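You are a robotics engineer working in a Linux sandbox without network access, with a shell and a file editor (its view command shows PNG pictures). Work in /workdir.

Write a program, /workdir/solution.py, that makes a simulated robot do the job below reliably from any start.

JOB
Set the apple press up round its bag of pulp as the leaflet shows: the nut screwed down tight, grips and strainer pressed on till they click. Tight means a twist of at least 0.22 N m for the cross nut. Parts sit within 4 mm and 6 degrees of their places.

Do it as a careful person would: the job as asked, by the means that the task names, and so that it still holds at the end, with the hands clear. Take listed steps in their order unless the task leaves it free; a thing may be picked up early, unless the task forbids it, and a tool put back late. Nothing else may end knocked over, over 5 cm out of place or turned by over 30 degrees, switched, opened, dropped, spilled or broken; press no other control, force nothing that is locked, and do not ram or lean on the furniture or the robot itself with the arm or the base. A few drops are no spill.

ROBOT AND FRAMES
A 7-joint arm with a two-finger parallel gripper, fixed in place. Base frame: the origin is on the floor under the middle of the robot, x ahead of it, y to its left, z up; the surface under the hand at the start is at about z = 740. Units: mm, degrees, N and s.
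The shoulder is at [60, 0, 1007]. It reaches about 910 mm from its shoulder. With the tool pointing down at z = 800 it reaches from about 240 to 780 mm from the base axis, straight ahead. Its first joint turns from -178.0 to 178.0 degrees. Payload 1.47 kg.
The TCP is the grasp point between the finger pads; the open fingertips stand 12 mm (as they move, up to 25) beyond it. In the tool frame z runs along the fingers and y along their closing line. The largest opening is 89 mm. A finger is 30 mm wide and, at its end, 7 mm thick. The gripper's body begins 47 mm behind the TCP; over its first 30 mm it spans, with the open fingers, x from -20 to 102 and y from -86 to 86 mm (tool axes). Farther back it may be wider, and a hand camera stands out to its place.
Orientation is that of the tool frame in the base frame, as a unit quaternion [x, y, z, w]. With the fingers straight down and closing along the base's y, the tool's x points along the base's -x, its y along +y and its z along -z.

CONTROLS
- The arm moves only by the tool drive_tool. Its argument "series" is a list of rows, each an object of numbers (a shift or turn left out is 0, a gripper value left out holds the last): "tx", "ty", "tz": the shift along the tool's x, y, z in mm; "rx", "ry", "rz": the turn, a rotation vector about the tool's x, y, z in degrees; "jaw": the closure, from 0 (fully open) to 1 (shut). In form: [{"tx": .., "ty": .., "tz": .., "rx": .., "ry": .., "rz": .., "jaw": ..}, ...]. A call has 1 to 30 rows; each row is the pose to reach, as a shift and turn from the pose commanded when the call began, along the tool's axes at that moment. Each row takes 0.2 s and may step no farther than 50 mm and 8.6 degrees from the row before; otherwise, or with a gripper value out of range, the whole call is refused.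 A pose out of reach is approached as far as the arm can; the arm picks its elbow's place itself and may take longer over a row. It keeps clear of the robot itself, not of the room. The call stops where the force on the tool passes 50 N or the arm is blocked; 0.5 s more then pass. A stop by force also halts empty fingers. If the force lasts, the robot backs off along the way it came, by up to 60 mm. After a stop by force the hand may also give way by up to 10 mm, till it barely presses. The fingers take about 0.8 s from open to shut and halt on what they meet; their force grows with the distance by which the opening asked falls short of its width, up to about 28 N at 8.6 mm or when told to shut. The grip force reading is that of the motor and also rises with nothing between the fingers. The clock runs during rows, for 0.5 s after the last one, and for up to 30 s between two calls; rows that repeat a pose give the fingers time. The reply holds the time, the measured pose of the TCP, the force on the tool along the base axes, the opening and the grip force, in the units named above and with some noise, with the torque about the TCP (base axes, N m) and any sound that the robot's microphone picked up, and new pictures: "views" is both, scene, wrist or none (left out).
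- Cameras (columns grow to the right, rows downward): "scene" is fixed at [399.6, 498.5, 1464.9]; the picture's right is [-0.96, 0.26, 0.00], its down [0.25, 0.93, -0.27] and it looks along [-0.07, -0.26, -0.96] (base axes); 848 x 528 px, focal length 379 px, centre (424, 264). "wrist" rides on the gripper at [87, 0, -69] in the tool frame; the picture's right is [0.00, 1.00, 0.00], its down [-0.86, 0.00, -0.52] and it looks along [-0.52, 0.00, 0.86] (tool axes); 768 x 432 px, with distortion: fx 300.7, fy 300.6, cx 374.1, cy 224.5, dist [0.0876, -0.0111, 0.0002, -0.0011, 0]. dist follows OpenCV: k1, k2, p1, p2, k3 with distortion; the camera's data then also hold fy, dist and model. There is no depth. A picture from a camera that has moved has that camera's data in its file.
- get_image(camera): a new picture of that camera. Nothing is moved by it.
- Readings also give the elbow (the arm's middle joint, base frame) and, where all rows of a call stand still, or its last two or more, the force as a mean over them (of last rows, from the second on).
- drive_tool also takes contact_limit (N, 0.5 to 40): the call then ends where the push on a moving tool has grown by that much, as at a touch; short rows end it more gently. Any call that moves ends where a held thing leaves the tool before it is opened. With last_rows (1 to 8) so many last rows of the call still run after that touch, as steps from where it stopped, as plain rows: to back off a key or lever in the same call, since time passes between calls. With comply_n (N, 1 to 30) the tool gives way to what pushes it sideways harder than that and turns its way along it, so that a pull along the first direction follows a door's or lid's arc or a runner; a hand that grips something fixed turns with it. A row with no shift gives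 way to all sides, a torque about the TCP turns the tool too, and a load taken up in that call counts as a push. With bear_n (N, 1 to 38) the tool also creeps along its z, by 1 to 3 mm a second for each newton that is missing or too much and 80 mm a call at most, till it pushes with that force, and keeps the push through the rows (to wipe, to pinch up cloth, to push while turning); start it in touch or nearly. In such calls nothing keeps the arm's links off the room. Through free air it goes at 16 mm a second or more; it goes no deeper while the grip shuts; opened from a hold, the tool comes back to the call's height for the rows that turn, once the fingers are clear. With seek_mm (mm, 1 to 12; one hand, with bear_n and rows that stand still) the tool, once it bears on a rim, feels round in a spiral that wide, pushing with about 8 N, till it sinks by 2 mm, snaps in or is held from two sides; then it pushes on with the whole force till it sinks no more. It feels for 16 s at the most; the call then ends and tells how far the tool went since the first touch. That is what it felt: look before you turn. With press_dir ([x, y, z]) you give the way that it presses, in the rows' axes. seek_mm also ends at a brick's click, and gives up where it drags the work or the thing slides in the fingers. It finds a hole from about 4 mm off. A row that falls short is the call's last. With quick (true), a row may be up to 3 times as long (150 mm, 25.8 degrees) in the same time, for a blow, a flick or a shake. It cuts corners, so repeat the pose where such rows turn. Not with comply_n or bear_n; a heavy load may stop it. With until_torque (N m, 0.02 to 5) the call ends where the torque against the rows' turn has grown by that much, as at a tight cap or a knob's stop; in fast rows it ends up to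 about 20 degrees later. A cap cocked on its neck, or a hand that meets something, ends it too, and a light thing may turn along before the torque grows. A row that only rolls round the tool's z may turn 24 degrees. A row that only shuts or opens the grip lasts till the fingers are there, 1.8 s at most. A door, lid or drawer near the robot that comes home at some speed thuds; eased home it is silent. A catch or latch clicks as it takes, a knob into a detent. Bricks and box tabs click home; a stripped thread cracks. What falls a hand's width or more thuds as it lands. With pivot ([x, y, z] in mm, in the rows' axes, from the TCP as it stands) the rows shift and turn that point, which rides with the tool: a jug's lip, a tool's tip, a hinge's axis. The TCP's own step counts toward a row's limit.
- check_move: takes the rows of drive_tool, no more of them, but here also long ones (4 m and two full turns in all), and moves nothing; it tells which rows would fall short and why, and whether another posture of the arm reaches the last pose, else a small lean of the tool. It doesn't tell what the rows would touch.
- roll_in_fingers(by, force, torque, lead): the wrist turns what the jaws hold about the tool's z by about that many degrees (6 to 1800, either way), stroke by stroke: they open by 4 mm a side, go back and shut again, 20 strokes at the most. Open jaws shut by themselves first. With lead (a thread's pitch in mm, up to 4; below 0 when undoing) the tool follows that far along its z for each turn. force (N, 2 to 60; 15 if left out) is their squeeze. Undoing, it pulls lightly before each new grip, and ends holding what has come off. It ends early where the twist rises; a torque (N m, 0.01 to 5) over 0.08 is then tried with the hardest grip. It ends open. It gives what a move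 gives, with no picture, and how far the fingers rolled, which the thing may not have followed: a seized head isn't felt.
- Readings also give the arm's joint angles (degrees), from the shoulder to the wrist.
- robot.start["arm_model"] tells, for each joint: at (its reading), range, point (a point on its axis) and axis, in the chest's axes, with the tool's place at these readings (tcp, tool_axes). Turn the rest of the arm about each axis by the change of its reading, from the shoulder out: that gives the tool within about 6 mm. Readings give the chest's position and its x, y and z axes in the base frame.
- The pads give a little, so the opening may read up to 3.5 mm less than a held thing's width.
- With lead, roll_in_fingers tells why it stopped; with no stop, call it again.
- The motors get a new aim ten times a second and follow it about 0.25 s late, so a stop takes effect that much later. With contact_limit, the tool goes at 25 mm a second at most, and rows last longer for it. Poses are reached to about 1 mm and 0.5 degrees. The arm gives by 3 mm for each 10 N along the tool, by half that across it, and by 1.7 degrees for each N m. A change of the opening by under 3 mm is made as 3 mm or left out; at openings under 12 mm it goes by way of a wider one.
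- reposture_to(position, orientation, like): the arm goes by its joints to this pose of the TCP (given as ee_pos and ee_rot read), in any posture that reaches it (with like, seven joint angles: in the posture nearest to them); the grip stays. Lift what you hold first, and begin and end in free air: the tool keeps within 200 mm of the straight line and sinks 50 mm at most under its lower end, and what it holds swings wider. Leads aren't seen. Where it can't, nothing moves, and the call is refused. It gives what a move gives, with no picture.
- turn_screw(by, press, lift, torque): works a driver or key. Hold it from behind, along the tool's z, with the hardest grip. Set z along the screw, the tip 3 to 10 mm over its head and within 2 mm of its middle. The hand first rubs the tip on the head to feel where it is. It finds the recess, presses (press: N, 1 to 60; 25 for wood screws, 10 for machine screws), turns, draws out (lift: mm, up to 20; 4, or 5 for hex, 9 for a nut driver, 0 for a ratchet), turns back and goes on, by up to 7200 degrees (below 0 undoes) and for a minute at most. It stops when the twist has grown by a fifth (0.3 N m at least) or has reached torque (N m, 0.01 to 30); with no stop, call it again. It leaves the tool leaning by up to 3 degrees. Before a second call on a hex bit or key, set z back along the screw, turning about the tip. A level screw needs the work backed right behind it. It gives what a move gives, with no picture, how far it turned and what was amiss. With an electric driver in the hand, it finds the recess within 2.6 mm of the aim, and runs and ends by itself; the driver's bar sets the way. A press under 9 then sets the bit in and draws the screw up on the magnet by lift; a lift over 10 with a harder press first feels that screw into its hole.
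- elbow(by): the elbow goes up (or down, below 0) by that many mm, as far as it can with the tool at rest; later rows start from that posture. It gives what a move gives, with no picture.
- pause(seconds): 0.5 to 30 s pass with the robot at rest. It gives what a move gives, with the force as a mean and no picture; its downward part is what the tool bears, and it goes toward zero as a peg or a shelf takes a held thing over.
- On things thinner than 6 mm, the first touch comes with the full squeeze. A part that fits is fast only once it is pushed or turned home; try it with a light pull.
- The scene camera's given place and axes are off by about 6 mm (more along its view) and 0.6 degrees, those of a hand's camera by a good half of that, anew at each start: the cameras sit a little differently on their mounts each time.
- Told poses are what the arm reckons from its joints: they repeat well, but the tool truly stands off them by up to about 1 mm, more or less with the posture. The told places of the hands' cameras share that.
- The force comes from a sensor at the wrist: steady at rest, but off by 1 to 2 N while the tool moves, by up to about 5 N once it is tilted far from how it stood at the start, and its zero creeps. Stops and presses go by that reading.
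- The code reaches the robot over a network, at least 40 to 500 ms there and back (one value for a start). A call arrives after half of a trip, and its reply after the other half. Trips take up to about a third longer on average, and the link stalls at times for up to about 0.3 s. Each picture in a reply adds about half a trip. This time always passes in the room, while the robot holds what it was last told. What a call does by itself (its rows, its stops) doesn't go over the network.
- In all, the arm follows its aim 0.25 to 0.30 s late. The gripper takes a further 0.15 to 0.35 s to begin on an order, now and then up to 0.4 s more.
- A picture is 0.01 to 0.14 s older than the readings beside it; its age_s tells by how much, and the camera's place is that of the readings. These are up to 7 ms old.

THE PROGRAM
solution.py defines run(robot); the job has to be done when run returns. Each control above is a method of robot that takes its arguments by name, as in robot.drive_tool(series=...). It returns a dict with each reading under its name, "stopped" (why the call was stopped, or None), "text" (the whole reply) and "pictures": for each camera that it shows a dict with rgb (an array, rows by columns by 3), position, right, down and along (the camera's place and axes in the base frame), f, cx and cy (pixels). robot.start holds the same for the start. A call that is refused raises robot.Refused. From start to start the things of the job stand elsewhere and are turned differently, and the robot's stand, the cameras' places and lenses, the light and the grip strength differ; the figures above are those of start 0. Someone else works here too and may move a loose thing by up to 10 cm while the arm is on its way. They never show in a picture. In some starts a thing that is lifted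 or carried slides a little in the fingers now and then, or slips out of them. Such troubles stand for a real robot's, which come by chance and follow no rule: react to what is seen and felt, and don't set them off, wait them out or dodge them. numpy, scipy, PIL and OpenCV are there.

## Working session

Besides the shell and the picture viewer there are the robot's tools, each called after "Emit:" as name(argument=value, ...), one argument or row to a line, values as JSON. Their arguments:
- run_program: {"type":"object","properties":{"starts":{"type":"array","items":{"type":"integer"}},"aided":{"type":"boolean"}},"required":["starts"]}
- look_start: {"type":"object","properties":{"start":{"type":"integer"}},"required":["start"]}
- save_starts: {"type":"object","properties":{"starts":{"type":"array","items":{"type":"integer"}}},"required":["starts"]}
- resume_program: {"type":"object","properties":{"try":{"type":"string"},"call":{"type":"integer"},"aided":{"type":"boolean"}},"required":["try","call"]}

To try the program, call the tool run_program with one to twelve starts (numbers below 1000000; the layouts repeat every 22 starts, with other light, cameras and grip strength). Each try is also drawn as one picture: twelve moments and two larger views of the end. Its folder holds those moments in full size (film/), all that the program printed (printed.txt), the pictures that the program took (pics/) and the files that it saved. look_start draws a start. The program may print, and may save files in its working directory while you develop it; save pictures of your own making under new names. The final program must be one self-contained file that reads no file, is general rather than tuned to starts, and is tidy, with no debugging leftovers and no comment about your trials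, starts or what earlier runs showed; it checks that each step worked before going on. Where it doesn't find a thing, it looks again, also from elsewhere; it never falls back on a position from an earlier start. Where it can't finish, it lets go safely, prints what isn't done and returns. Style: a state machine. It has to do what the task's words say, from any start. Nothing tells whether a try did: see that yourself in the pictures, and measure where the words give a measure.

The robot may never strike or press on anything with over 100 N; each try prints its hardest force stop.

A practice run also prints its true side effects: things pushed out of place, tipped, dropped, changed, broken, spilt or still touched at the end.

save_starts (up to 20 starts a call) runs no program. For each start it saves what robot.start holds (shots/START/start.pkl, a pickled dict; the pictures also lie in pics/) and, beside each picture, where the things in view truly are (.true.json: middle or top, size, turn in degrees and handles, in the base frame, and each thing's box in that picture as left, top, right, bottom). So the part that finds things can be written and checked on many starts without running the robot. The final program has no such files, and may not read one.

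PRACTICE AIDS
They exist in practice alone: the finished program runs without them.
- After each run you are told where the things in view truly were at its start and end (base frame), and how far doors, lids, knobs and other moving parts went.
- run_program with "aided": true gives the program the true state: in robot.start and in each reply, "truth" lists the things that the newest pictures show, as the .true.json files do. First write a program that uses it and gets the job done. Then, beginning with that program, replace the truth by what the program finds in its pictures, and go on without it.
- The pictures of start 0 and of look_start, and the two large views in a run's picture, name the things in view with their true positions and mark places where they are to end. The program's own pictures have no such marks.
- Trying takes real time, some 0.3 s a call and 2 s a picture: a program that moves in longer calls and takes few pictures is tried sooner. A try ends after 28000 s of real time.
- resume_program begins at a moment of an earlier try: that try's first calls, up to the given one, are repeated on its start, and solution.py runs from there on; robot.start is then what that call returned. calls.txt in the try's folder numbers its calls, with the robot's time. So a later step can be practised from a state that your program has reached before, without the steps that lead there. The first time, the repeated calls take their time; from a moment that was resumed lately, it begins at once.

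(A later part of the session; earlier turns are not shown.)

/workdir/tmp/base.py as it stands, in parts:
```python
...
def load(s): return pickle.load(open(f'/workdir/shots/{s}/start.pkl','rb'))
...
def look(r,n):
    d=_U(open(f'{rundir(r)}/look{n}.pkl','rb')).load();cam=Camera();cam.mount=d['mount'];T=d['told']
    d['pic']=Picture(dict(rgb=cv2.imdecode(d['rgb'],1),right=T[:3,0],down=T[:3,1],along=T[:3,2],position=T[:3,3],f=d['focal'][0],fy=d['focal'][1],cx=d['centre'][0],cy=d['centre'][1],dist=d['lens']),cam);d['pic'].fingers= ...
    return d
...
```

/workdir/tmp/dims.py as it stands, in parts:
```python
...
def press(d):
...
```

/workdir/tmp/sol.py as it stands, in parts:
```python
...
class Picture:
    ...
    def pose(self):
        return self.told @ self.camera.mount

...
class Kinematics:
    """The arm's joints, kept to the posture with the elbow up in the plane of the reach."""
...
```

```bash
cd /workdir && sed -n 1,300p src/h_job.py
```

```text
# ---------------------------------------------------------------- the job

NEAR_PRESS = np.array([2.0, 2.0, 1.0, 0.15, 0.15, 0.3])
SLIDES = (4, 8, 12, -5)
SLIPS = [shift(x) for x in (3, -3, 6, -6)] + [turn(y=angle) for angle in (9, -9, 20, -20)]
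HOPS = [(0, 0), (1.4, 0), (-1.4, 0), (0, 1.4), (0, -1.4), (2, 2), (-2, -2), (2, -2), (-2, 2)]
ON_THREAD = np.array([1.5, 1.5, 5.0, 0.5, 0.5, 6.0])
WRIST_END, CRANK, TIGHT, FIRMEST = 168.0, 46.0, 0.38, 44.0


class Job:
    """A state machine: each state is a method that returns the next state."""
    TRIES = 16

    def __init__(self, robot):
        self.robot, self.arm = robot, Arm(robot)
        self.site = self.planner = self.move = None
        self.steps, self.tries, self.shunned = list(LEAFLET), 0, []
        self.held = self.hold = self.first_hold = self.grasped_at = self.planned_in = self.placed = self.last_seen = None
        self.drift, self.trail, self.fastened, self.doubtful, self.tight_at = np.eye(4), [], False, False, 0.0

    @property
    def step(self):
        return self.steps[0]

    @property
    def frame(self):
        return self.step.frame(self.site.assembly)

    def run(self):
        state = self.survey
        while state:
            try:
                state = state()
            except Exception as trouble:
                print(f"{self.steps[0].kind if self.steps else 'end'}: {trouble}")
                state = self.recover if self.steps else None

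    # ---- moving and looking

    def is_clear(self, tool):
        """Whether the hand and what it holds have room at a tool pose."""
        moving = [(finger_shape(self.arm.opening), tool), (HAND, tool)] + ([(self.held.shape, tool @ self.hold)] if self.held else [])
        standing = self.site.things(self.held) + self.site.bounds if self.site else []
        return all(gap(one, other) > 10 for one in moving for other in standing)

    def can_stand(self, tool, opening):
        """Whether the arm reaches a pose, and has ample room there and above it."""
        joints, reached = self.arm.kinematics.solve(tool)
        return reached[0] and (self.planner is None or self.planner.clearance([tool], opening, joints[0]) > 10)

    def travel(self, goal, opening=None):
        """Carries the hand and what it holds over everything on the bench to a pose."""
        points = [finger_shape(0).corners, HAND.corners]
        if self.held:
            points.append(apply(self.hold, self.held.shape.corners))
        hang = max(-(np.vstack(points) @ pose[2, :3]).min() for pose in (self.arm.aim, goal))
        tops = [apply(pose, shape.corners)[:, 2].max() for shape, pose in self.site.fitted] if self.site else []
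        self.arm.travel(goal, max([BENCH_Z + SPINDLE_Z, *tops]) + 60 + hang, self.is_clear, opening)

    def views_of(self, point, sides, distance):
        """Pictures of a point from these sides of the way to it, as far as the arm gets there."""
        pictures, way = [], bearing(point - self.arm.kinematics.shoulder)
        for side in sides:
            views = [viewpoint(point, way + side, pitch, distance) for pitch in (31 if side == 180 else 0, 15, 40, 52)]
            for view in [view for view in views if self.can_stand(view, MAX_OPENING)][:1]:
                self.travel(view, MAX_OPENING)
                pictures.append(self.arm.look())
        return pictures

    def sweep(self, aside=0.0):
        """Pictures of the whole bench, which the scene camera tells the direction of."""
        arm, shoulder = self.arm, self.arm.kinematics.shoulder
        scene = Picture(self.robot.get_image(camera="scene")["pictures"]["scene"], Camera())
        bench = scene.on_level(np.argwhere(scene.colours[::4, ::4] == BENCH)[:, ::-1] * 4, BENCH_Z) - shoulder
        ways = bearing(bench[length(bench[:, :2]) < 900].T)
        middle = (np.mean(np.percentile(ways, [2, 98])) if len(ways) > 50 else 0) + aside
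        ways = np.minimum(middle + np.arange(-60, 61, 30), 104 - np.arange(40, -1, -10))
        pictures = []
        for way in ways if bearing(arm.pose[:3, 3] - shoulder) < ways.mean() else ways[::-1]:
            self.travel(shift(*shoulder[:2]) @ turn(z=way) @ shift(470, 0, BENCH_Z + 420) @ tool_down(180, 32), MAX_OPENING)
            pictures.append(arm.look())
        return pictures

    def read_hold(self, picture):
        """Measures how the part sits in the fingers: as it was grasped, as it was last seen, slid or swung."""
        part, tool, others = self.held, self.arm.pose, self.seen_things(self.held)
        pads, last = tool @ shift(z=fingertip(self.move.width) - 8), tool @ self.hold
        down = -unit(UP - tool[2, 1] * tool[:3, 1])
        guesses = [(0, tool @ self.first_hold, WIDE), (0.03, last, COARSE[1:])]
        guesses += [(0.03, last, WIDE)] * (self.hold is not self.first_hold)
        guesses += [(0.05, shift(*slide * down) @ last, WIDE) for slide in SLIDES]
        guesses += [(0.06, pads @ slip @ inverse(pads) @ last, COARSE[1:]) for slip in SLIPS]
        rating, kk = -1, 0
        for cost, guess, rounds in guesses:
            if rating < 0.6 or cost < 0.06:
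                pose = in_fingers(part.shape, guess, pads, picture, rounds + FINE, others)
                merit = support(part.shape, pose, [picture], others) - cost
                kk = cost if merit > rating else kk
                rating, part.pose = (merit, pose) if merit > rating else (rating, part.pose)
        self.log("hold", rating, kk, as_vector(inverse(pads) @ part.pose @ inverse(self.first_hold) @ inverse(tool) @ pads))
        if rating < 0.25:
            self.doubtful = True
            raise Trouble("it isn't seen in the fingers")
        self.hold = inverse(tool) @ part.pose

    def has_hold(self):
        return self.arm.opening > max(self.move.width - 5.5, 0.6)

    def check_hold(self):
        if not self.has_hold():
            raise Trouble("it left the fingers")

    def seen_things(self, *but):
        """The things of the site where the latest picture of the press has them."""
        return [(shape, self.drift @ pose) for shape, pose in self.site.things(*but)]

    def read_press(self, picture, part):
        """Measures how far the press stands from where the arm, in this posture, takes it to be."""
        frame = self.site.press.pose @ shift(z=BAG_Z)
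        self.drift = fit([thing for thing in self.site.assembly if thing is not part], [picture], NEAR_PRESS, frame,
                         WIDE[1:] + FINE, [(part.shape, self.drift @ part.pose)])
        self.log("press", as_vector(inverse(frame) @ self.drift @ frame))

    def read_part(self, part):
        """Measures a part at the press in a new picture, and tells how well the picture bears it out."""
        picture = self.arm.look()
        self.read_press(picture, part)
        others, guesses, spread = self.seen_things(part), [self.drift @ part.pose], LOOSE
        if part.kind == "nut" and self.step.kind == "nut" and length((part.pose - self.site.press.pose)[:2, 3]) < 5:
            guesses = [self.drift @ self.site.press.pose @ shift(z=NUT_Z + height) @ turn(z=angle)
                       for height in (0, 5, 10) for angle in range(0, 180, 6)]
            guesses, spread = sorted(guesses, key=lambda pose: -likeness(part.shape, pose, [picture], others))[:4], ON_THREAD
        rating, pose = best_refined(part.shape, guesses, [picture], spread, WIDE[len(guesses) == 1:] + FINE, others)
        part.pose = inverse(self.drift) @ pose
        self.site.refresh(self.step.concerned(self.site.assembly), picture, self.drift)
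        return rating, picture

    def tool_for(self, pose):
        """The tool's pose that has the held part at this pose of the site."""
        return self.drift @ pose @ inverse(self.hold)

    def rise(self, height):
        """Goes straight up, gently at first, as far as the arm reaches."""
        poses = [shift(z=z) @ self.arm.aim for z in (3, 8, 16, 30, 50, 80, height) if z <= height]
        reached = self.arm.kinematics.solve(poses)[1]
        self.arm.follow([pose for k, pose in enumerate(poses) if k < 4 or reached[k]], or_short=True)

    def log(self, *values):
        pass

    # ---- states

    def survey(self):
        arm, sweep = self.arm, self.sweep(15 * (self.tries % 3) * (-1) ** self.tries)
        sight_fingers(sweep, arm.pose, arm.opening)
        view = TopView(sweep, shift(z=BENCH_Z), (-100, -700), (800, 700))
        rated = [best_fit("press", guess, sweep, []) for guess in view.guesses(SHAPES["press"], np.eye(4), 3)]
        rating, press = max(rated, key=lambda pair: pair[0], default=(0, None))
        if rating < 0.3:
            raise Trouble("the press isn't in view")
        pictures = sweep + self.views_of(apply(press.pose, 90 * UP), (180, 265, 95, 20), 370)
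        rated = [best_fit("press", press.pose @ turn(z=yaw), pictures, []) for yaw in range(-14, 15, 7)]
        press = max(rated, key=lambda pair: pair[0])[1]
        upright = shift(*press.pose[:3, 3]) @ turn(z=bearing(press.pose[:2, 0]))
        press.pose = fit([(press.shape, upright), (SHAPES["spindle"], upright)], pictures, (6, 6, 2, 0, 0, 3), upright,
                         COARSE[1:] + FINE + FINE, camera=arm.camera) @ upright
        self.log("press rating", rate(press, pictures, []), support(*press, pictures, []), likeness(*press, pictures, []), as_vector(press.pose), as_vector(arm.camera.mount))
        if rate(press, pictures, []) < 0.52:
            raise Trouble("the press isn't seen well")
        self.site = Site(press, pictures, arm.kinematics.shoulder)
        self.site.search(STOCK, pictures)
        self.planner, self.tries = Planner(self.site, arm.kinematics), 0
        self.log("survey", as_vector(press.pose), as_vector(arm.camera.mount), [k for k in STOCK if self.site.missing(k)])
        return self.plan

    def plan(self):
        if not self.steps:
            return self.finish
        self.tries += 1
        if self.tries > self.TRIES:
            return self.give_up
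        step = self.step
        parts = [thing for thing in self.site.loose if thing.kind == step.kind]
        if not parts:
            raise Trouble("it isn't in view")
        self.placed = next((part for part in parts if step.has(part, self.frame, self.fastened)), None)
        if self.placed:
            self.travel(self.planner.view_of(self.placed), MAX_OPENING)
            return self.inspect
        misplaced = [part for part in parts if self.site.on_press(part)]
        self.move = self.planner.next_move(misplaced or parts, step.routes(self.frame), self.shunned)
        if self.move is None:
            self.site.loose = [thing for thing in self.site.loose if thing not in parts]
            raise Trouble("no grasp fits")
        self.planned_in = self.frame
        self.log("plan", step.kind, self.move.purpose, self.move.cost, self.move.part.centre, apply(self.move.tool, [0, 0, fingertip(self.move.width)]), self.move.tool[2, [0, 2]])
        return self.approach

    def approach(self):
        """Goes over the part and checks that it and its neighbours still lie as they were seen."""
        move, site, part = self.move, self.site, self.move.part
        ready, before = part.pose @ move.pick @ shift(z=-move.back), part.centre
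        height = max(ready[2, 3] + 55, site.bench_z + 150)
        hovers = [shift(z=height - pose[2, 3]) @ pose for pose in (ready @ shift(z=-back) for back in (60, 30, 0))]
        self.travel(next((pose for pose in hovers[:-1] if self.can_stand(pose, move.opening)), hovers[-1]), move.opening)
        self.drift = np.eye(4)
        if site.on_press(part):
            rating, picture = self.read_part(part)
        else:
            picture = self.arm.look()
            rating = site.find_again(part, picture)
        self.log("seen", rating, part.centre - before)
        if rating < Site.LIKELY:
            site.loose.remove(part)
        if site.review([picture], before) or rating < Site.LIKELY:
            self.last_seen = move.origin
            return self.search
        change = as_vector(inverse(move.origin) @ part.pose)
        return self.grasp if length(part.centre - before) < 9 and length(change[3:]) < 12 else self.plan

    def grasp(self):
        arm, move = self.arm, self.move
        goal = self.grasped_at = self.drift @ move.part.pose @ move.pick
        ready = goal @ shift(z=-move.back)
        arm.follow([shift(z=arm.aim[2, 3] - ready[2, 3]) @ ready, shift(z=50) @ ready])
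        arm.settle(shift(z=42) @ ready, 0.8)
        if not arm.drive(arm.line(ready, 5) + arm.line(goal, 5, ready), contact_limit=5):
            if length((arm.pose - goal)[:3, 3]) > 2.5:
                raise Trouble("the fingers met something on the way down")
            arm.move(shift(z=1) @ arm.aim)
        arm.set_opening(0)
        self.log("grasp", arm.opening, move.width, as_vector(inverse(self.grasped_at) @ arm.pose), arm.force)
        if not -4.5 < arm.opening - move.width < 2.5 or arm.opening < 0.6:
            raise Trouble("the fingers didn't close on it")
        self.hold = self.first_hold = inverse(move.tool)
        self.drift, self.doubtful = np.eye(4), False
        if move.purpose == BY_PEG:
            return self.tip
        self.held = move.part
        return self.lift

    def tip(self):
        """Rolls the nut upright or draws it nearer, with its weight on the bench."""
        arm, move = self.arm, self.move
        aside = self.grasped_at @ inverse(move.origin @ move.tool)
        rows, last = [], arm.aim
        for pose in move.route:
            rows += arm.line(aside @ pose @ move.tool, start=last)
            last = rows[-1]
        if not arm.drive(rows + [last], contact_limit=12):
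            raise Trouble("it met something on the bench")
        self.log("tipped", arm.opening, arm.force, arm.torque)
        self.held = move.part
        return self.release

    def lift(self):
        self.fastened, self.arm.heard = False, ""
        if not self.arm.move(shift(z=8) @ self.arm.aim, 4, contact_limit=15):
            self.check_hold()
            self.held = None
            raise Trouble("it is stuck")
        self.rise(110 if self.grasped_at[2, 3] < BENCH_Z + 220 else 60)
        self.log("lifted", self.arm.opening, self.arm.force, self.arm.torque)
        self.check_hold()
        self.read_hold(self.arm.look())
        return self.carry

    def carry(self):
        """Takes the part to the start of its route; if it has slid in the fingers, of a route that is still open."""
        move = self.move
        if self.has_slid():
            routes = self.step.routes(self.planned_in) if move.purpose == FIT else [move.route]
            move.route = self.planner.best_route(self.held, self.hold, move.width, routes)
            if move.route is None:
                raise Trouble("it has slid too far in the fingers")
            move.tool = inverse(self.hold)
        self.travel(shift(z=4) @ self.tool_for(move.route[0]))
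        self.check_hold()
        return self.line_up

    def has_slid(self):
        slip = as_vector(self.hold @ self.move.tool)
        return length(slip[:3]) > 4 or length(slip[3:]) > 4

    def line_up(self):
        """Takes the part along its route to just over its place, measuring on the way."""
        arm, move = self.arm, self.move
        for k in range(len(move.route) - 1):
            if k and not arm.move(self.tool_for(move.route[k]), 5, contact_limit=5):
                raise Trouble("it met something on the way in")
            if k == 0 or move.route[k][2, 3] < move.route[k - 1][2, 3] - 1:
                self.centre_on(k)
            self.trail.append(arm.aim)
        return self.lower

    def centre_on(self, k):
        """Brings the held part to a pose of its route by what the pictures show of it and of what it has to meet."""
```

```bash
cd /workdir && sed -n 300,580p src/h_job.py; cat tmp/base.py; cat tmp/v.py; cat tmp/ed.py
```

```text
        """Brings the held part to a pose of its route by what the pictures show of it and of what it has to meet."""
        arm, move, site = self.arm, self.move, self.site
        for _ in range(3):
            before, picture = self.tool_for(move.route[k]), arm.look()
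            self.read_hold(picture)
            if move.purpose == FIT:
                self.held.pose = inverse(self.drift) @ self.held.pose
                self.read_press(picture, self.held)
                self.held.pose = inverse(self.drift) @ arm.pose @ self.hold
                site.refresh(self.step.concerned(site.assembly), picture, self.drift)
                move.route = [self.frame @ inverse(self.planned_in) @ pose for pose in move.route]
                self.log("frame", as_vector(inverse(site.press.pose) @ self.frame), as_vector(inverse(self.planned_in) @ self.frame))
                self.planned_in = self.frame
            if self.has_slid() and self.planner.best_route(self.held, self.hold, move.width, [move.route]) is None:
                raise Trouble("it has slid too far in the fingers")
            change = as_vector(inverse(before) @ self.tool_for(move.route[k]))
            arm.settle(self.tool_for(move.route[k]))
            self.check_hold()
            if length(change[:3]) < 3 and length(change[3:]) < 3:
                break

    def descend(self, aside):
        """Lowers the part, shifted aside, till it touches.  Tells how far over its goal it then is."""
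        arm, goal = self.arm, self.tool_for(self.move.route[-1])
        if self.move.purpose == FIT and self.step.gate:
            gate = self.step.frame(self.site.assembly, self.step.gate)
            over = shift(*aside) @ self.tool_for(gate @ inverse(self.frame) @ self.move.route[-1])
            way = [shift(z=arm.aim[2, 3] - goal[2, 3]) @ over] * 2
            if not arm.drive(way + arm.line(shift(z=18) @ over, 1.5, way[0]), contact_limit=3.5):
                return arm.pose[2, 3] - goal[2, 3]
        goal = shift(*aside) @ goal
        way = [shift(z=arm.aim[2, 3] - goal[2, 3]) @ goal] * 2
        way += arm.line(shift(z=-5) @ goal, max(1.2, (way[0][2, 3] - goal[2, 3] + 5) / 27), way[0])
        arm.drive(way, contact_limit=3.5)
        return arm.pose[2, 3] - goal[2, 3]

    def next_aside(self, aside, idle, hops):
        """Where to try next, from how the readings at the touch differ from the idle ones: the way that a bevel
        pushes the part, else away from the spot of the rim round it that it stands on, else round about."""
        arm, press = self.arm, self.drift @ self.site.press.pose
        force, torque = arm.force - idle[0], 1000 * (arm.torque - idle[1])
        if length(force[:2]) > 1.4 and length(aside) < 3:
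            return aside + 0.9 * unit(force[:2])
        if self.step.gate and force[2] > 2 and length(aside) < 4:
            spot = arm.pose[:2, 3] + (torque[[1, 0]] * [-1, 1] + (arm.pose @ self.hold - arm.pose)[2, 3] * force[:2]) / force[2]
            self.log("spot", (spot - press[:2, 3]) @ press[:2, :2])
            return aside - 1.2 * unit(spot - press[:2, 3])
        return press[:2, :2] @ next(hops, (0, 0))

    def lower(self):
        """Lowers the part till it touches.  If that comes too early, it measures again and tries beside."""
        arm, step, fitting = self.arm, self.step, self.move.purpose == FIT
        slack, hops, aside = step.slack if fitting else 4.0, iter(HOPS), np.zeros(2)
        for attempt in range(len(HOPS) + 1 if fitting else 2):
            if attempt:
                arm.move(shift(z=self.tool_for(self.move.route[-2])[2, 3] - arm.aim[2, 3]) @ arm.aim, 6)
                self.centre_on(-2)
            idle, height = (arm.force, arm.torque), self.descend(aside)
            self.check_hold()
            self.log("lowered", attempt, height, bool(arm.stopped), aside @ self.site.press.pose[:2, :2])
            if fitting and height >= slack:
                height -= arm.pose[2, 3]
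                if attempt and step.bearers is BY_PRESS and step.turns is ANY_TURN:
                    arm.bear([arm.aim] * 2, 8, seek_mm=4)
                else:
                    arm.drive([shift(z=-2) @ arm.aim] * 3)
                height += arm.pose[2, 3]
                self.log("pushed", height, (arm.force - idle[0]) @ self.site.press.pose[:3, :3])
            if height < slack:
                return self.start_thread if step.kind == "nut" and fitting else self.release
            aside = self.next_aside(aside, idle, hops)
        raise Trouble("it doesn't go into its place")

    def start_thread(self):
        """Gives the nut its first part of a turn, bearing on it lightly."""
        arm, centre = self.arm, (self.arm.aim @ self.hold)[:3, 3]
        angles = np.arange(6, min(180, WRIST_END - arm.joints[6]), 6)
        arm.bear([about(centre, turn(z=-angle)) @ arm.aim for angle in angles], 3, until_torque=0.3)
        self.log('started', 'z', (inverse(self.drift @ self.site.press.pose) @ arm.pose @ self.hold)[2, 3], 'j7', arm.joints[6], 'F', arm.force, 'T', arm.torque, arm.opening, arm.stopped)
        return self.release

    def release(self):
        arm, part, move = self.arm, self.held, self.move
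        part.pose, self.held, self.trail = inverse(self.drift) @ arm.pose @ self.hold, None, []
        arm.set_opening(move.width + 8)
        if abs(arm.aim[2, 1]) > 0.3 or move.purpose == TOPPLE:
            arm.move(arm.aim @ shift(z=-BACK), 8, opening=move.width + 14)
        self.rise(70 if arm.aim[2, 3] < BENCH_Z + 260 else 45)
        if move.purpose == FIT:
            self.placed, self.fastened = part, "snap" in arm.heard
            part.pose = shift(z=min(0, move.route[-1][2, 3] - part.pose[2, 3])) @ part.pose
            return self.inspect
        if move.purpose == TOPPLE:
            self.site.loose.remove(part)
            self.last_seen = part.pose
            return self.search
        part.pose = self.site.settled(part)
        return self.plan

    def inspect(self):
        """Checks that the part sits in its place, and goes on to fasten it or to the next step."""
        part, step, site = self.placed, self.step, self.site
        rating, picture = self.read_part(part)
        self.log("placed", rating, as_vector(inverse(self.frame @ step.seat_of(part, self.frame)) @ part.pose))
        if rating < 0.4:
            site.loose.remove(part)
            raise Trouble("it isn't seen in its place")
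        if not step.has(part, self.frame, self.fastened):
            self.placed, self.fastened = None, False
            return self.plan
        if step.proud and not self.fastened:
            return self.spin if part.kind == "nut" else self.press_home
        part.seat = step.seat_of(part, self.frame)
        if not step.proud:
            x, y, _ = apply(inverse(site.press.pose), part.centre) - apply(part.seat, part.shape.middle)
            yaw = bearing((inverse(site.press.pose @ part.seat) @ part.pose)[:2, 0])
            part.pose = site.press.pose @ shift(x, y) @ part.seat @ about(part.shape.middle, turn(z=yaw))
            site.refresh([part], picture, self.drift)
        site.loose.remove(part)
        site.fitted.append(part)
        self.steps.pop(0)
        self.move, self.placed, self.tries, self.shunned, self.fastened = None, None, 0, [], False
        if part.kind == "nut":
            self.tight_at = bearing(part.pose[:2, 0])
        if part.kind == "grip": self.log("nut back", wrap(bearing(site.assembly[NUT].pose[:2, 0]) - self.tight_at))
        if part.kind == "grip" and wrap(bearing(site.assembly[NUT].pose[:2, 0]) - self.tight_at) > 5:
            return self.spin
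        return self.plan

    def crank(self, angle):
        """The tool's pose that has the shut fingertips beside the nut's hub, in this direction from it."""
        point = apply(self.drift @ self.site.press.pose, (NUT_Z + 10) * UP) + CRANK * turn(z=angle)[:3, 0]
        return shift(*point) @ tool_down(bearing(self.site.press.centre - self.arm.kinematics.shoulder) + 180) @ shift(z=-fingertip(0))

    def twist(self, idle):
        """The tool's twist on the nut in N m, from how its readings differ from the idle ones."""
        arm = self.arm
        lever = (arm.pose - self.drift @ self.site.press.pose)[:3, 3] / 1000
        return arm.torque[2] - idle[1][2] + np.cross(lever, arm.force - idle[0])[2]

    def spin(self):
        """Pushes the nut round by its bar with the shut fingers, slowly as it gets stiff, till it is tight."""
        arm, nut = self.arm, self.placed or self.site.assembly[NUT]
        angle = first = bearing(nut.pose[:2, 0]) + 90
        self.travel(shift(z=50) @ self.crank(angle), 0)
        if not arm.move(self.crank(angle), 5, contact_limit=4):
            raise Trouble("the fingers met something on the way down")
        arm.rest()
        idle, wary = (arm.force, arm.torque), 0
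        while self.twist(idle) < TIGHT:
            if first - angle > 10 * 360:
                raise Trouble("the thread doesn't take it")
            if wary > 0 or self.twist(idle) > 0.12:
                angle, wary = angle - 3, wary - 1
                arm.drive([self.crank(angle)] * 3)
            else:
                stopped = not arm.drive([self.crank(angle - 10 * k) for k in range(1, 16)], contact_limit=5)
                angle += wrap(bearing((arm.aim - self.drift @ self.site.press.pose)[:2, 3]) - angle)
                wary = 6 * stopped
            self.log('spin', first - angle, self.twist(idle), arm.force - idle[0], bool(arm.stopped))
        arm.drive([self.crank(angle + back) for back in (5, 10, 15, 20, 25)])
        self.rise(50)
        arm.set_opening(60)
        if self.placed:
            self.fastened = True
            return self.inspect
        self.site.refresh([nut], arm.look(), self.drift)
        self.tight_at = bearing(nut.pose[:2, 0])
        return self.plan

    def press_home(self):
        """Presses on the part with the shut fingers, harder step by step, till it clicks."""
        arm, part = self.arm, self.placed
        tool = self.planner.pressing(apply(part.pose, part.shape.high[2] * UP))
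        self.travel(shift(z=35) @ tool, 0)
        self.read_press(arm.look(), part)
        tool = self.drift @ tool
        arm.settle(shift(z=6) @ tool)
        idle, arm.heard = arm.force, ""
        if arm.move(shift(z=-5) @ tool, 1.2, contact_limit=4) or arm.pose[2, 3] - tool[2, 3] > 4:
            raise Trouble("the fingers didn't come down on it")
        self.log("touch", (arm.pose - tool)[:3, 3], arm.force)
        while "snap" not in arm.heard and arm.force[2] - idle[2] < FIRMEST:
            sideways = 0.2 * (arm.force - idle)[:2]
            if not arm.drive([shift(*sideways, -2) @ arm.aim] * 2) or length((arm.pose - tool)[:3, 3]) > 7:
                raise Trouble("the fingers slid off it")
        self.log("pushed", (arm.aim - tool)[:3, 3], (arm.pose - tool)[:3, 3], arm.force, arm.heard)
        self.rise(70)
        arm.set_opening(50)
        self.fastened = True
        return self.inspect

    def recover(self):
        """Gets the hand empty and clear."""
        arm, trail = self.arm, self.trail
        self.tries, self.trail = self.tries + 1, []
        if self.tries > self.TRIES:
            return self.give_up
        if self.site is None:
            return self.survey
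        arm.rest(1.0)
        if self.move:
            self.shunned.append(self.move.tool)
        if self.held and self.has_hold():
            arm.follow([shift(z=max(0, pose[2, 3] - arm.aim[2, 3])) @ arm.aim for pose in trail[-1:]] + trail[::-1])
            return self.put_back if self.doubtful else self.set_aside
        if self.held:
            self.held.pose = arm.pose @ self.hold
            self.site.loose.remove(self.held)
        if self.move and not self.placed:
            arm.set_opening(max(arm.opening + 8, self.move.width + 8))
        self.held = None
        self.rise(50)
        if self.placed or self.move:
            self.last_seen = (self.placed or self.move.part).pose
        return self.search

    def set_aside(self):
        """Finds a place to put the held part down: where it came from, else a free spot."""
        move, part, planner = self.move, self.held, self.planner
        back = [[shift(z=z) @ move.origin @ turn(z=yaw) for z in (50, 0)] for yaw in self.step.turns if move.origin[2, 2] > 0.99]
        choices = [back] if move.purpose == FIT and length((move.origin - self.site.press.pose)[:2, 3]) > 160 else []
        choices += [planner.to_free_spots(part, [rest]) for rest in RESTS[part.kind][:2]]
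        choices += [planner.to_free_spots(part, [grounded(part.shape, -(self.grasped_at @ self.hold)[2, :3])])]
        for routes in filter(None, choices):
            route = planner.best_route(part, self.hold, move.width, routes)
            if route:
                move.route, move.purpose, move.tool = route, SHIFT, inverse(self.hold)
                self.drift, self.doubtful = np.eye(4), True
                return self.carry
        return self.put_back

    def put_back(self):
        """Sets the held part down by feel where it was picked; how it then lies has to be seen."""
        self.travel(shift(z=100) @ self.grasped_at)
        self.arm.move(self.grasped_at, 4, contact_limit=4)
        self.move.purpose, self.drift = TOPPLE, np.eye(4)
        return self.release

    def search(self):
        """Looks for what is missing: near where the trouble was, in its place, and then all over the bench."""
        site, step, last = self.site, self.step, self.last_seen
        self.move = self.placed = self.last_seen = None
        self.drift = np.eye(4)
        if last is not None:
            around = centre_of(SHAPES[step.kind], last)
            from_press = length((around - site.press.pose[:3, 3])[:2])
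            around[2] = site.bench_z + (BAG_Z if from_press < 110 else 20)
            pictures = self.views_of(around, (180, 110, 250), 330)
            site.review(pictures, around)
            if site.missing(step.kind) and from_press < 250:
                site.adopt(step.kind, [last, *step.seats(self.frame)], pictures, LOOSE)
            site.search(STOCK, pictures, around, every_side=True)
        if site.missing(step.kind):
            pictures = self.sweep(15 * (self.tries % 3) * (-1) ** self.tries)
            site.search(STOCK, pictures, every_side=True)
        self.log("searched", [(k, site.missing(k)) for k in STOCK if site.missing(k)])
        return self.plan

    def give_up(self):
        """Puts what the hand holds back where it was picked, lets go and goes up."""
        arm = self.arm
        try:
            if self.held and self.has_hold():
                self.put_back()
            arm.set_opening(arm.opening + 10)
            self.rise(80)
        except Exception as trouble:
            print(f"The hand couldn't be cleared: {trouble}")
        print("Not done:", ", ".join(step.kind for step in self.steps))

    def finish(self):
        self.arm.follow(self.arm.ascent(self.arm.aim, BENCH_Z + 440, self.is_clear), MAX_OPENING)
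        print("The press is set up.")


def run(robot):
    Job(robot).run()
import sys,pickle,glob,os,json,time
_src=''.join(open(f).read() for f in sorted(glob.glob('/workdir/src/[a-z]_*.py')))
with open(f'/workdir/tmp/sol{os.getpid()}.tmp','w') as _f: _f.write(_src)
os.replace(f'/workdir/tmp/sol{os.getpid()}.tmp','/workdir/tmp/sol.py')
sys.path.insert(0,'/workdir/tmp')
from sol import *
def load(s): return pickle.load(open(f'/workdir/shots/{s}/start.pkl','rb'))
KN={'half plate':'half plate','press block':'block','thrust plate':'thrust plate','blue juice dish':'dish','green basket half':'green half','red basket half':'red half','basket pin':'pin','cross nut':'nut','outlet strainer':'strainer','yellow grip':'grip'}
def truth_pose(t):
    k=KN[t['name']];c=np.array(t['centre']);y=t['yaw'];S=SHAPES[k]
    if k.endswith(' half') or k=='half plate': R=turn(z=y+90)
    elif k=='dish': R=turn(z=y+90)
    elif k=='nut' and t['tilt']>45: R=turn(z=y)@turn(x=90)
    elif k=='grip' and t['tilt']>45: R=turn(z=y)@turn(y=90)
    else: R=turn(z=y)
    return k,shift(*c)@R@shift(*-S.middle)
def truths(s):
    out=[]
    for c in('scene','wrist'):
        for t in json.load(open(f'/workdir/shots/{s}/pics/000_{c}.true.json'))['things']:
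            if not any(t['centre']==o['centre'] for o in out): out.append(t)
    return [truth_pose(t) for t in out]
def true_press(s):
    T=dict((k,T) for k,T in truths(s))['strainer'];y=round(bearing(T[:3,0])+90)
    return shift(T[0,3],T[1,3],740)@turn(z=y)@shift(90,-435)
def toolof(d):
    T=shift(*d['ee_pos']);T[:3,:3]=Rotation.from_quat(d['ee_rot']).as_matrix();return T
import sol
class _Dummy:
    survey=plan=carry=None
class _U(pickle.Unpickler):
    def find_class(s,m,n): return _Dummy if m=='__main__' else super().find_class(m,n)
    def persistent_load(s,k): return getattr(sol,k[6:],_Dummy) if k.startswith('class:') else FEET if k=='feet' else SHAPES[k]
def rundir(r): return glob.glob(f'/workdir/runs/{r}*')[0]
def look(r,n):
    d=_U(open(f'{rundir(r)}/look{n}.pkl','rb')).load();cam=Camera();cam.mount=d['mount'];T=d['told']
    d['pic']=Picture(dict(rgb=cv2.imdecode(d['rgb'],1),right=T[:3,0],down=T[:3,1],along=T[:3,2],position=T[:3,3],f=d['focal'][0],fy=d['focal'][1],cx=d['centre'][0],cy=d['centre'][1],dist=d['lens']),cam);d['pic'].fingers=[(finger_shape(d['opening']),d['tool'])]
    return d
def looks(r): return sorted(int(f.split('look')[-1][:-4]) for f in glob.glob(f'{rundir(r)}/look*.pkl'))
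def state(r,n): return _U(open(f'{rundir(r)}/st{n}.pkl','rb')).load()
def draw(pic,things,scale=1,extra=()):
    im=cv2.resize(pic.rgb.astype(np.uint8),None,fx=scale,fy=scale,interpolation=cv2.INTER_CUBIC)
    for k,t in enumerate(things):
        e=Edges(pic,*t,[o for o in things if o is not t])
        for p in e.pixels: cv2.circle(im,tuple(((p+.5)*scale-.5).round().astype(int)),1 if scale>1.5 else 0,(255,0,255),-1)
    for sh,T in extra:
        for p in pic.project(apply(T,sh.points)):
            if pic.holds(p): cv2.circle(im,tuple(((p+.5)*scale-.5).round().astype(int)),1,(0,255,255),-1)
    return im
def save(im,name='a'): cv2.imwrite(f'/workdir/tmp/{name}.png',im[...,::-1])
np.set_printoptions(suppress=True,precision=2,linewidth=160)
def true_site(s):
    ref=pickle.load(open('/workdir/tmp/site19.pkl','rb'));P=true_press(s);K=Kinematics(load(s))
    site=Site.__new__(Site);site.press=Thing('press',P);site.fitted=[];site.spindle=Thing('spindle',P);site.low,site.high=ref.low,ref.high
    site.fixtures=[(sh,P) for sh,_ in ref.fixtures];site.bounds=[(sh,P) for sh,_ in ref.bounds[:-1]]+[(ref.bounds[-1][0],shift(*K.shoulder))]
    site.loose=[Thing(k,T) for k,T in truths(s)]+[Thing('rack',P@shift(-35,435))]
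    return site,K
def runpics(r,cam):
    out=[]
    for f in sorted(glob.glob(f'{rundir(r)}/pics/*wrist.png')):
        if not os.path.exists(f[:-3]+'json'): continue
        d=json.load(open(f[:-3]+'json'));d['rgb']=cv2.imread(f)[...,::-1];out.append((os.path.basename(f),d))
        if len(out)>12: break
    return out
from base import *
# v.py RUN n[:x0,y0,x1,y1[,scale]] ...
r=sys.argv[1];ims=[]
for a in sys.argv[2:]:
    n,*c=a.split(':')
    d=look(r,int(n));site=d['site'];pic=d['pic']
    things=[(sh,d['drift']@T) for sh,T in site.things(d['held'])]
    if d['held']: things.append((d['held'].shape,d['tool']@d['hold']))
    c=[int(v) for v in c[0].split(',')] if c else [0,0,768,432,1]
    s=c[4] if len(c)>4 else max(1,768//(c[2]-c[0]))
    im=draw(pic,things,s);raw=draw(pic,[],s)
    cut=lambda im:im[c[1]*s:c[3]*s,c[0]*s:c[2]*s]
    ims.append(np.hstack([cut(raw),cut(im)]))
w=max(i.shape[1] for i in ims)
save(np.vstack([np.pad(i,((0,0),(0,w-i.shape[1]),(0,0))) for i in ims]))
def edit(p,*pairs):
    p='/workdir/'+p;s=open(p).read()
    for a,b in zip(pairs[::2],pairs[1::2]):
        assert s.count(a)==1,(p,a,s.count(a))
        s=s.replace(a,b)
    open(p,'w').write(s)
def between(p,a,b,new):
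    p='/workdir/'+p;s=open(p).read();i=s.index(a);j=s.index(b,i+1) if b else len(s)
    open(p,'w').write(s[:i]+new+s[j:])
```

```bash
cd /workdir && cat lg; ./lg 032_start101 515 600 170
```

```text
#!/bin/sh
# lg RUN FROM TO : log lines between two call numbers
awk -v a=$2 -v b=$3 '/^[a-z_]+ #/{n=substr($2,2)+0; if(n>=a&&n<=b) printf "\n%s %s:", $1, $2; next} n>=a&&n<=b{sub(/^ +/,""); gsub(/; the commanded.*/,""); printf " | %s", $0}' runs/$1/log.txt | grep -v ':$' | cut -c1-${4:-700}

inspect #534: | look 535 | press [-0.5 0.6 -1.2 -0.1 0.0 -0.1] | placed 0.33 [-0.2 6.6 2.0 0.4 1.1 -0.0] | TROUBLE it isn't seen in its place
search #537: | look 540 | look 544 | look 548 | look 553 | look 556 | look 559 | look 562 | look 565 | searched [('grip', 1)]
plan #565: | plan grip fit it 4.01 [714.6 175.2 749.9] [4.8 -0.0 16.7] [-0.94 -0.34]
approach #565: | look 568 | seen 0.88 [1.4 -0.8 0.0]
grasp #568: | grasp 24.00 24.00 [-0.29 -0.15 -0.58 0.15 0.04 0.05] [-0.20 -0.20 0.90]
lift #572: | lifted 24.00 [-0.10 0.10 -0.20] [-0.05 -0.02 -0.01] | look 575 | hold 0.68 0.03 [0.6 -0.1 2.4 -0.0 -0.5 0.1]
carry #575: | REFUSED reposture_to it found no way there; nothing moved
line_up #582: | look 583 | hold 0.46 0.03 [-0.5 -0.1 2.6 0.1 -1.2 -0.2] | press [-1.1 -1.6 -0.9 -0.0 0.1 -0.3] | frame [1.2 -1.1 259.8 0.2 0.2 103.2] [0.00 0.00 0.00 0.00
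lower #586: | lowered 0 26.44 True [0.00 0.00] | pushed 26.54 [0.8 0.1 -11.0] | look 590 | hold 0.29 0.05 [10.8 -0.1 7.5 0.0 -1.2 0.0] | press [-1.0 -1.9 -0.9 -0.0 0.1 -0
put_back #599: | REFUSED reposture_to it found no way there; nothing moved
```

```bash
cd /workdir && ./lg 032_start101 495 534 400; cd tmp; python3 v.py 032_start101 535:200,60,560,360,2 544:200,60,560,360,2
```

```text
line_up #498: | look 499 | hold 0.88 0 [1.1 -0.1 -0.4 -0.0 -0.4 -0.2] | press [-1.2 -1.3 -1.1 0.1 0.0 -0.3] | frame [1.2 -1.6 259.8 0.2 0.2 95.9] [-0.34 -0.08 0.00 -0.00 -0.00 -0.07]
lower #502: | lowered 0 1.67 True [0.00 0.00]
inspect #505: | look 506 | press [-1.1 -1.3 -1.2 0.0 -0.0 -0.2] | placed 0.83 [-0.1 0.3 1.4 -0.3 1.0 0.0]
press_home #506: | reposture_to.heard: snap | look 510 | press [-0.1 0.6 -1.0 -0.1 -0.0 -0.1] | touch [0.45 0.20 0.72] [0.1 0.3 1.1] | pushed [-1.1 -1.9 -35.3] [0.05 -0.20 0.72] [-1.7 -2.3 47.1] 
inspect #534: | look 535 | press [-0.5 0.6 -1.2 -0.1 0.0 -0.1] | placed 0.33 [-0.2 6.6 2.0 0.4 1.1 -0.0] | TROUBLE it isn't seen in its place
```

View /workdir/tmp/a.png

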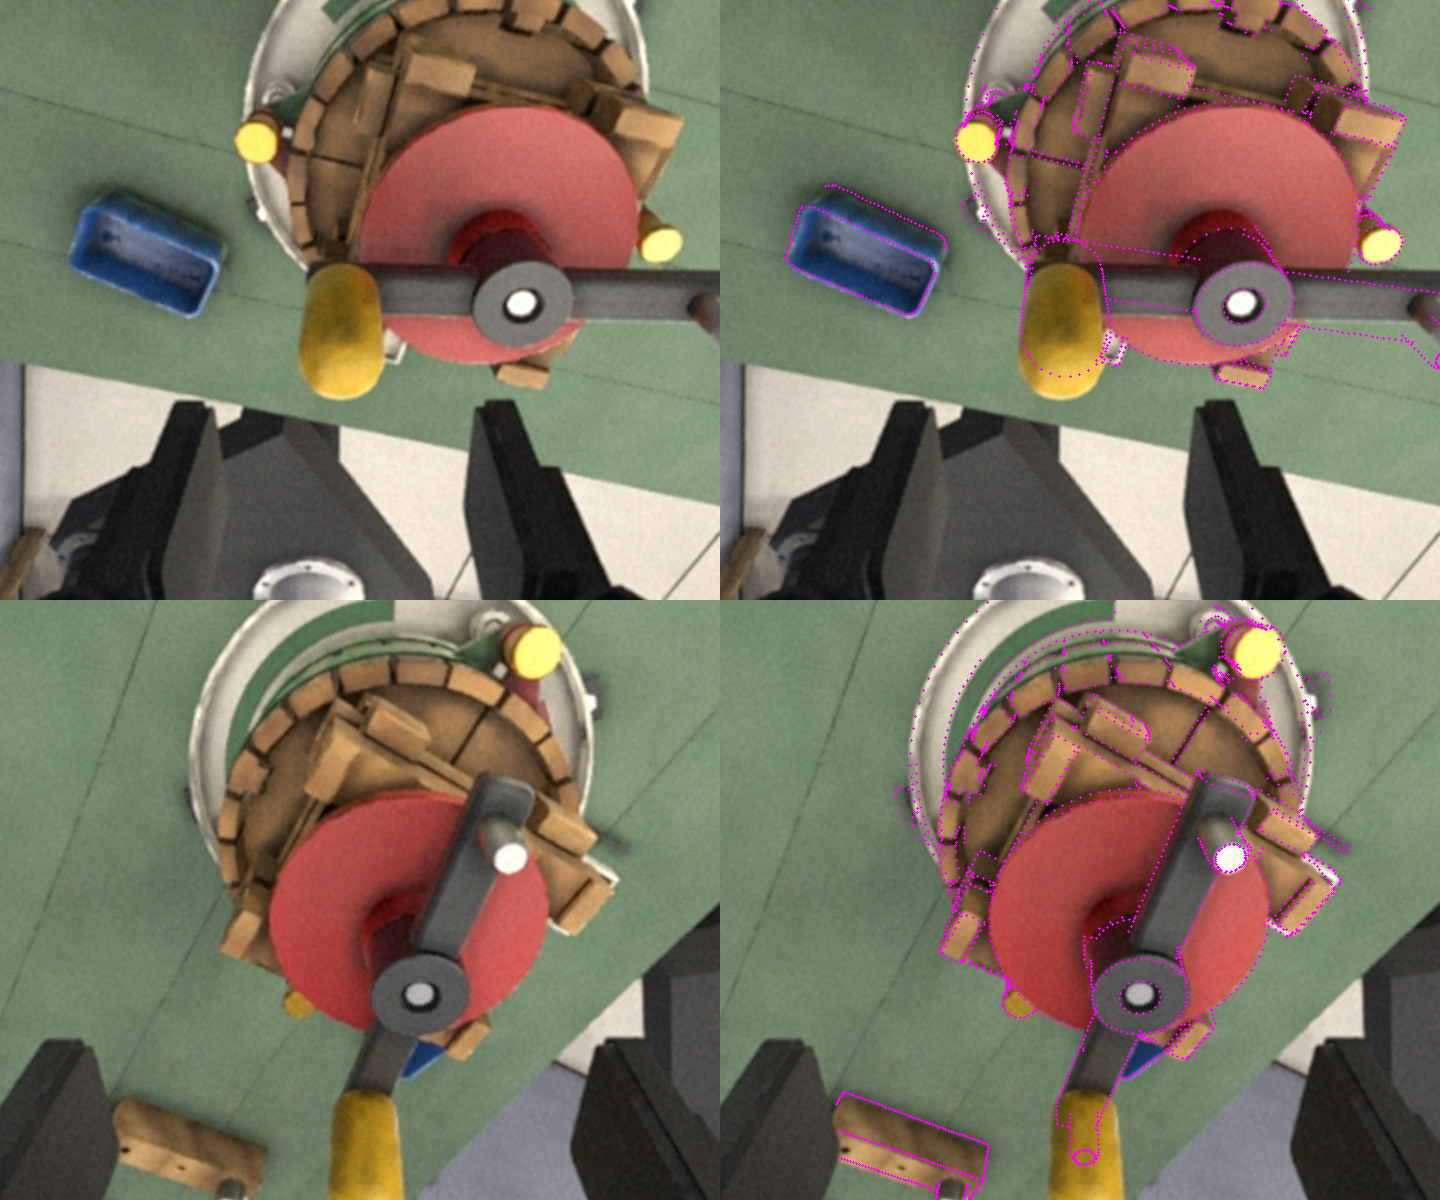

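```bash
cd /workdir && sed -n '503,513p' runs/032_start101/calls.txt | cut -c1-420; grep -c "reposture_to.heard" runs/03*/log.txt runs/02[67]*/log.txt | grep -v ':0'; grep -B3 -A1 "reposture_to.heard" runs/03*/log.txt runs/02[67]*/log.txt | cut -c1-150 | head -70
```

```text
503 1139.2 s drive_tool
504 1140.5 s drive_tool
505 1142.5 s drive_tool
506 1143.4 s drive_tool
507 1146.7 s drive_tool
508 1149.9 s reposture_to
509 1151.2 s drive_tool
510 1152.2 s drive_tool
511 1154.9 s drive_tool
512 1156.0 s drive_tool
513 1157.2 s drive_tool
runs/032_start101/log.txt:1
runs/032_start79/log.txt:1
runs/032_start86/log.txt:1
runs/026_start68/log.txt:1
runs/026_start75/log.txt:1
runs/027_start78/log.txt:1
runs/027_start80/log.txt:1
runs/027_start86/log.txt:1
runs/032_start101/log.txt-   press [-1.1 -1.3 -1.2 0.0 -0.0 -0.2]
runs/032_start101/log.txt-   placed 0.83 [-0.1 0.3 1.4 -0.3 1.0 0.0]
runs/032_start101/log.txt-press_home #506 t1143 w1884
runs/032_start101/log.txt:      reposture_to.heard: snap
runs/032_start101/log.txt-      look 510
--
runs/032_start79/log.txt-      look 106
runs/032_start79/log.txt-   hold 0.83 0 [0.5 -0.0 0.4 -1.3 0.5 -0.3]
runs/032_start79/log.txt-carry #106 t240 w739
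runs/032_start79/log.txt:      reposture_to.heard: thud
runs/032_start79/log.txt-      STOP reposture_to: the held thing left the tool; the commanded pose is now the measured one
--
runs/032_start86/log.txt-      look 588
runs/032_start86/log.txt-   hold 0.81 0 [-1.9 0.1 1.4 -0.1 1.5 0.0]
runs/032_start86/log.txt-carry #588 t1322 w2019
runs/032_start86/log.txt:      reposture_to.heard: thud
runs/032_start86/log.txt-      STOP reposture_to: the held thing left the tool; the commanded pose is now the measured one
--
runs/026_start68/log.txt-      look 391
runs/026_start68/log.txt-   hold 0.70 0 [0.1 0.1 -1.2 0.1 0.6 -0.2]
runs/026_start68/log.txt-carry #391 t874 w1016
runs/026_start68/log.txt:      reposture_to.heard: thud, thud
runs/026_start68/log.txt-      STOP reposture_to: the held thing left the tool; the commanded pose is now the measured one
--
runs/026_start75/log.txt-      look 124
runs/026_start75/log.txt-   hold 0.81 0 [-0.5 0.1 0.1 -3.4 -0.1 -0.2]
runs/026_start75/log.txt-carry #124 t250 w351
runs/026_start75/log.txt:      reposture_to.heard: thud
runs/026_start75/log.txt-      STOP reposture_to: the held thing left the tool; the commanded pose is now the measured one
--
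runs/027_start78/log.txt-      look 226
runs/027_start78/log.txt-   hold 0.84 0 [-0.54 -0.01 0.89 -0.10 -0.08 0.01]
runs/027_start78/log.txt-carry #226 t483 w816
runs/027_start78/log.txt:      reposture_to.heard: thud
runs/027_start78/log.txt-      STOP reposture_to: the held thing left the tool; the commanded pose is now the measured one
--
runs/027_start80/log.txt-      look 565
runs/027_start80/log.txt-   hold 0.72 0 [-0.71 0.02 0.46 0.03 -0.59 -0.01]
runs/027_start80/log.txt-carry #565 t1344 w1672
runs/027_start80/log.txt:      reposture_to.heard: thud, thud
runs/027_start80/log.txt-      STOP reposture_to: the held thing left the tool; the commanded pose is now the measured one
--
runs/027_start86/log.txt-      look 122
runs/027_start86/log.txt-   hold 0.75 0 [-0.1 0.0 -0.3 -3.5 0.1 -0.6]
runs/027_start86/log.txt-carry #122 t274 w551
runs/027_start86/log.txt:      reposture_to.heard: thud, thud
runs/027_start86/log.txt-      STOP reposture_to: the held thing left the tool; the commanded pose is now the measured one
```

```bash
cd /workdir/tmp && python3 v.py 032_start101 506:200,60,560,360,2 510:200,60,560,360,2; python3 - <<'E'
from base import *
for n in (506,510):
    d=look('032_start101',n);K=Kinematics(load(19)) if 0 else None
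    print(n,d['tool'][:3,3],d['tool'][:3,2],d['tool'][:3,0],d['opening'],[ (t.kind,t.centre) for t in d['site'].loose if t.kind=='grip'], d['site'].press.pose[:3,3])
E
```

```text
506 [ 355.5  458.8 1087.5] [ 0.73 -0.6  -0.34] [ 0.26 -0.21  0.94] 31.9 [('grip', array([714.56, 175.23, 749.93])), ('grip', array([ 370.2 ,  448.86, 1040.26]))] [412.9  412.26 737.94]
510 [ 371.   448.4 1120.8] [-0.  0. -1.] [ 0.5   0.87 -0.  ] 0.0 [('grip', array([714.56, 175.23, 749.93])), ('grip', array([ 370.09,  448.79, 1040.39]))] [412.9  412.26 737.94]
```

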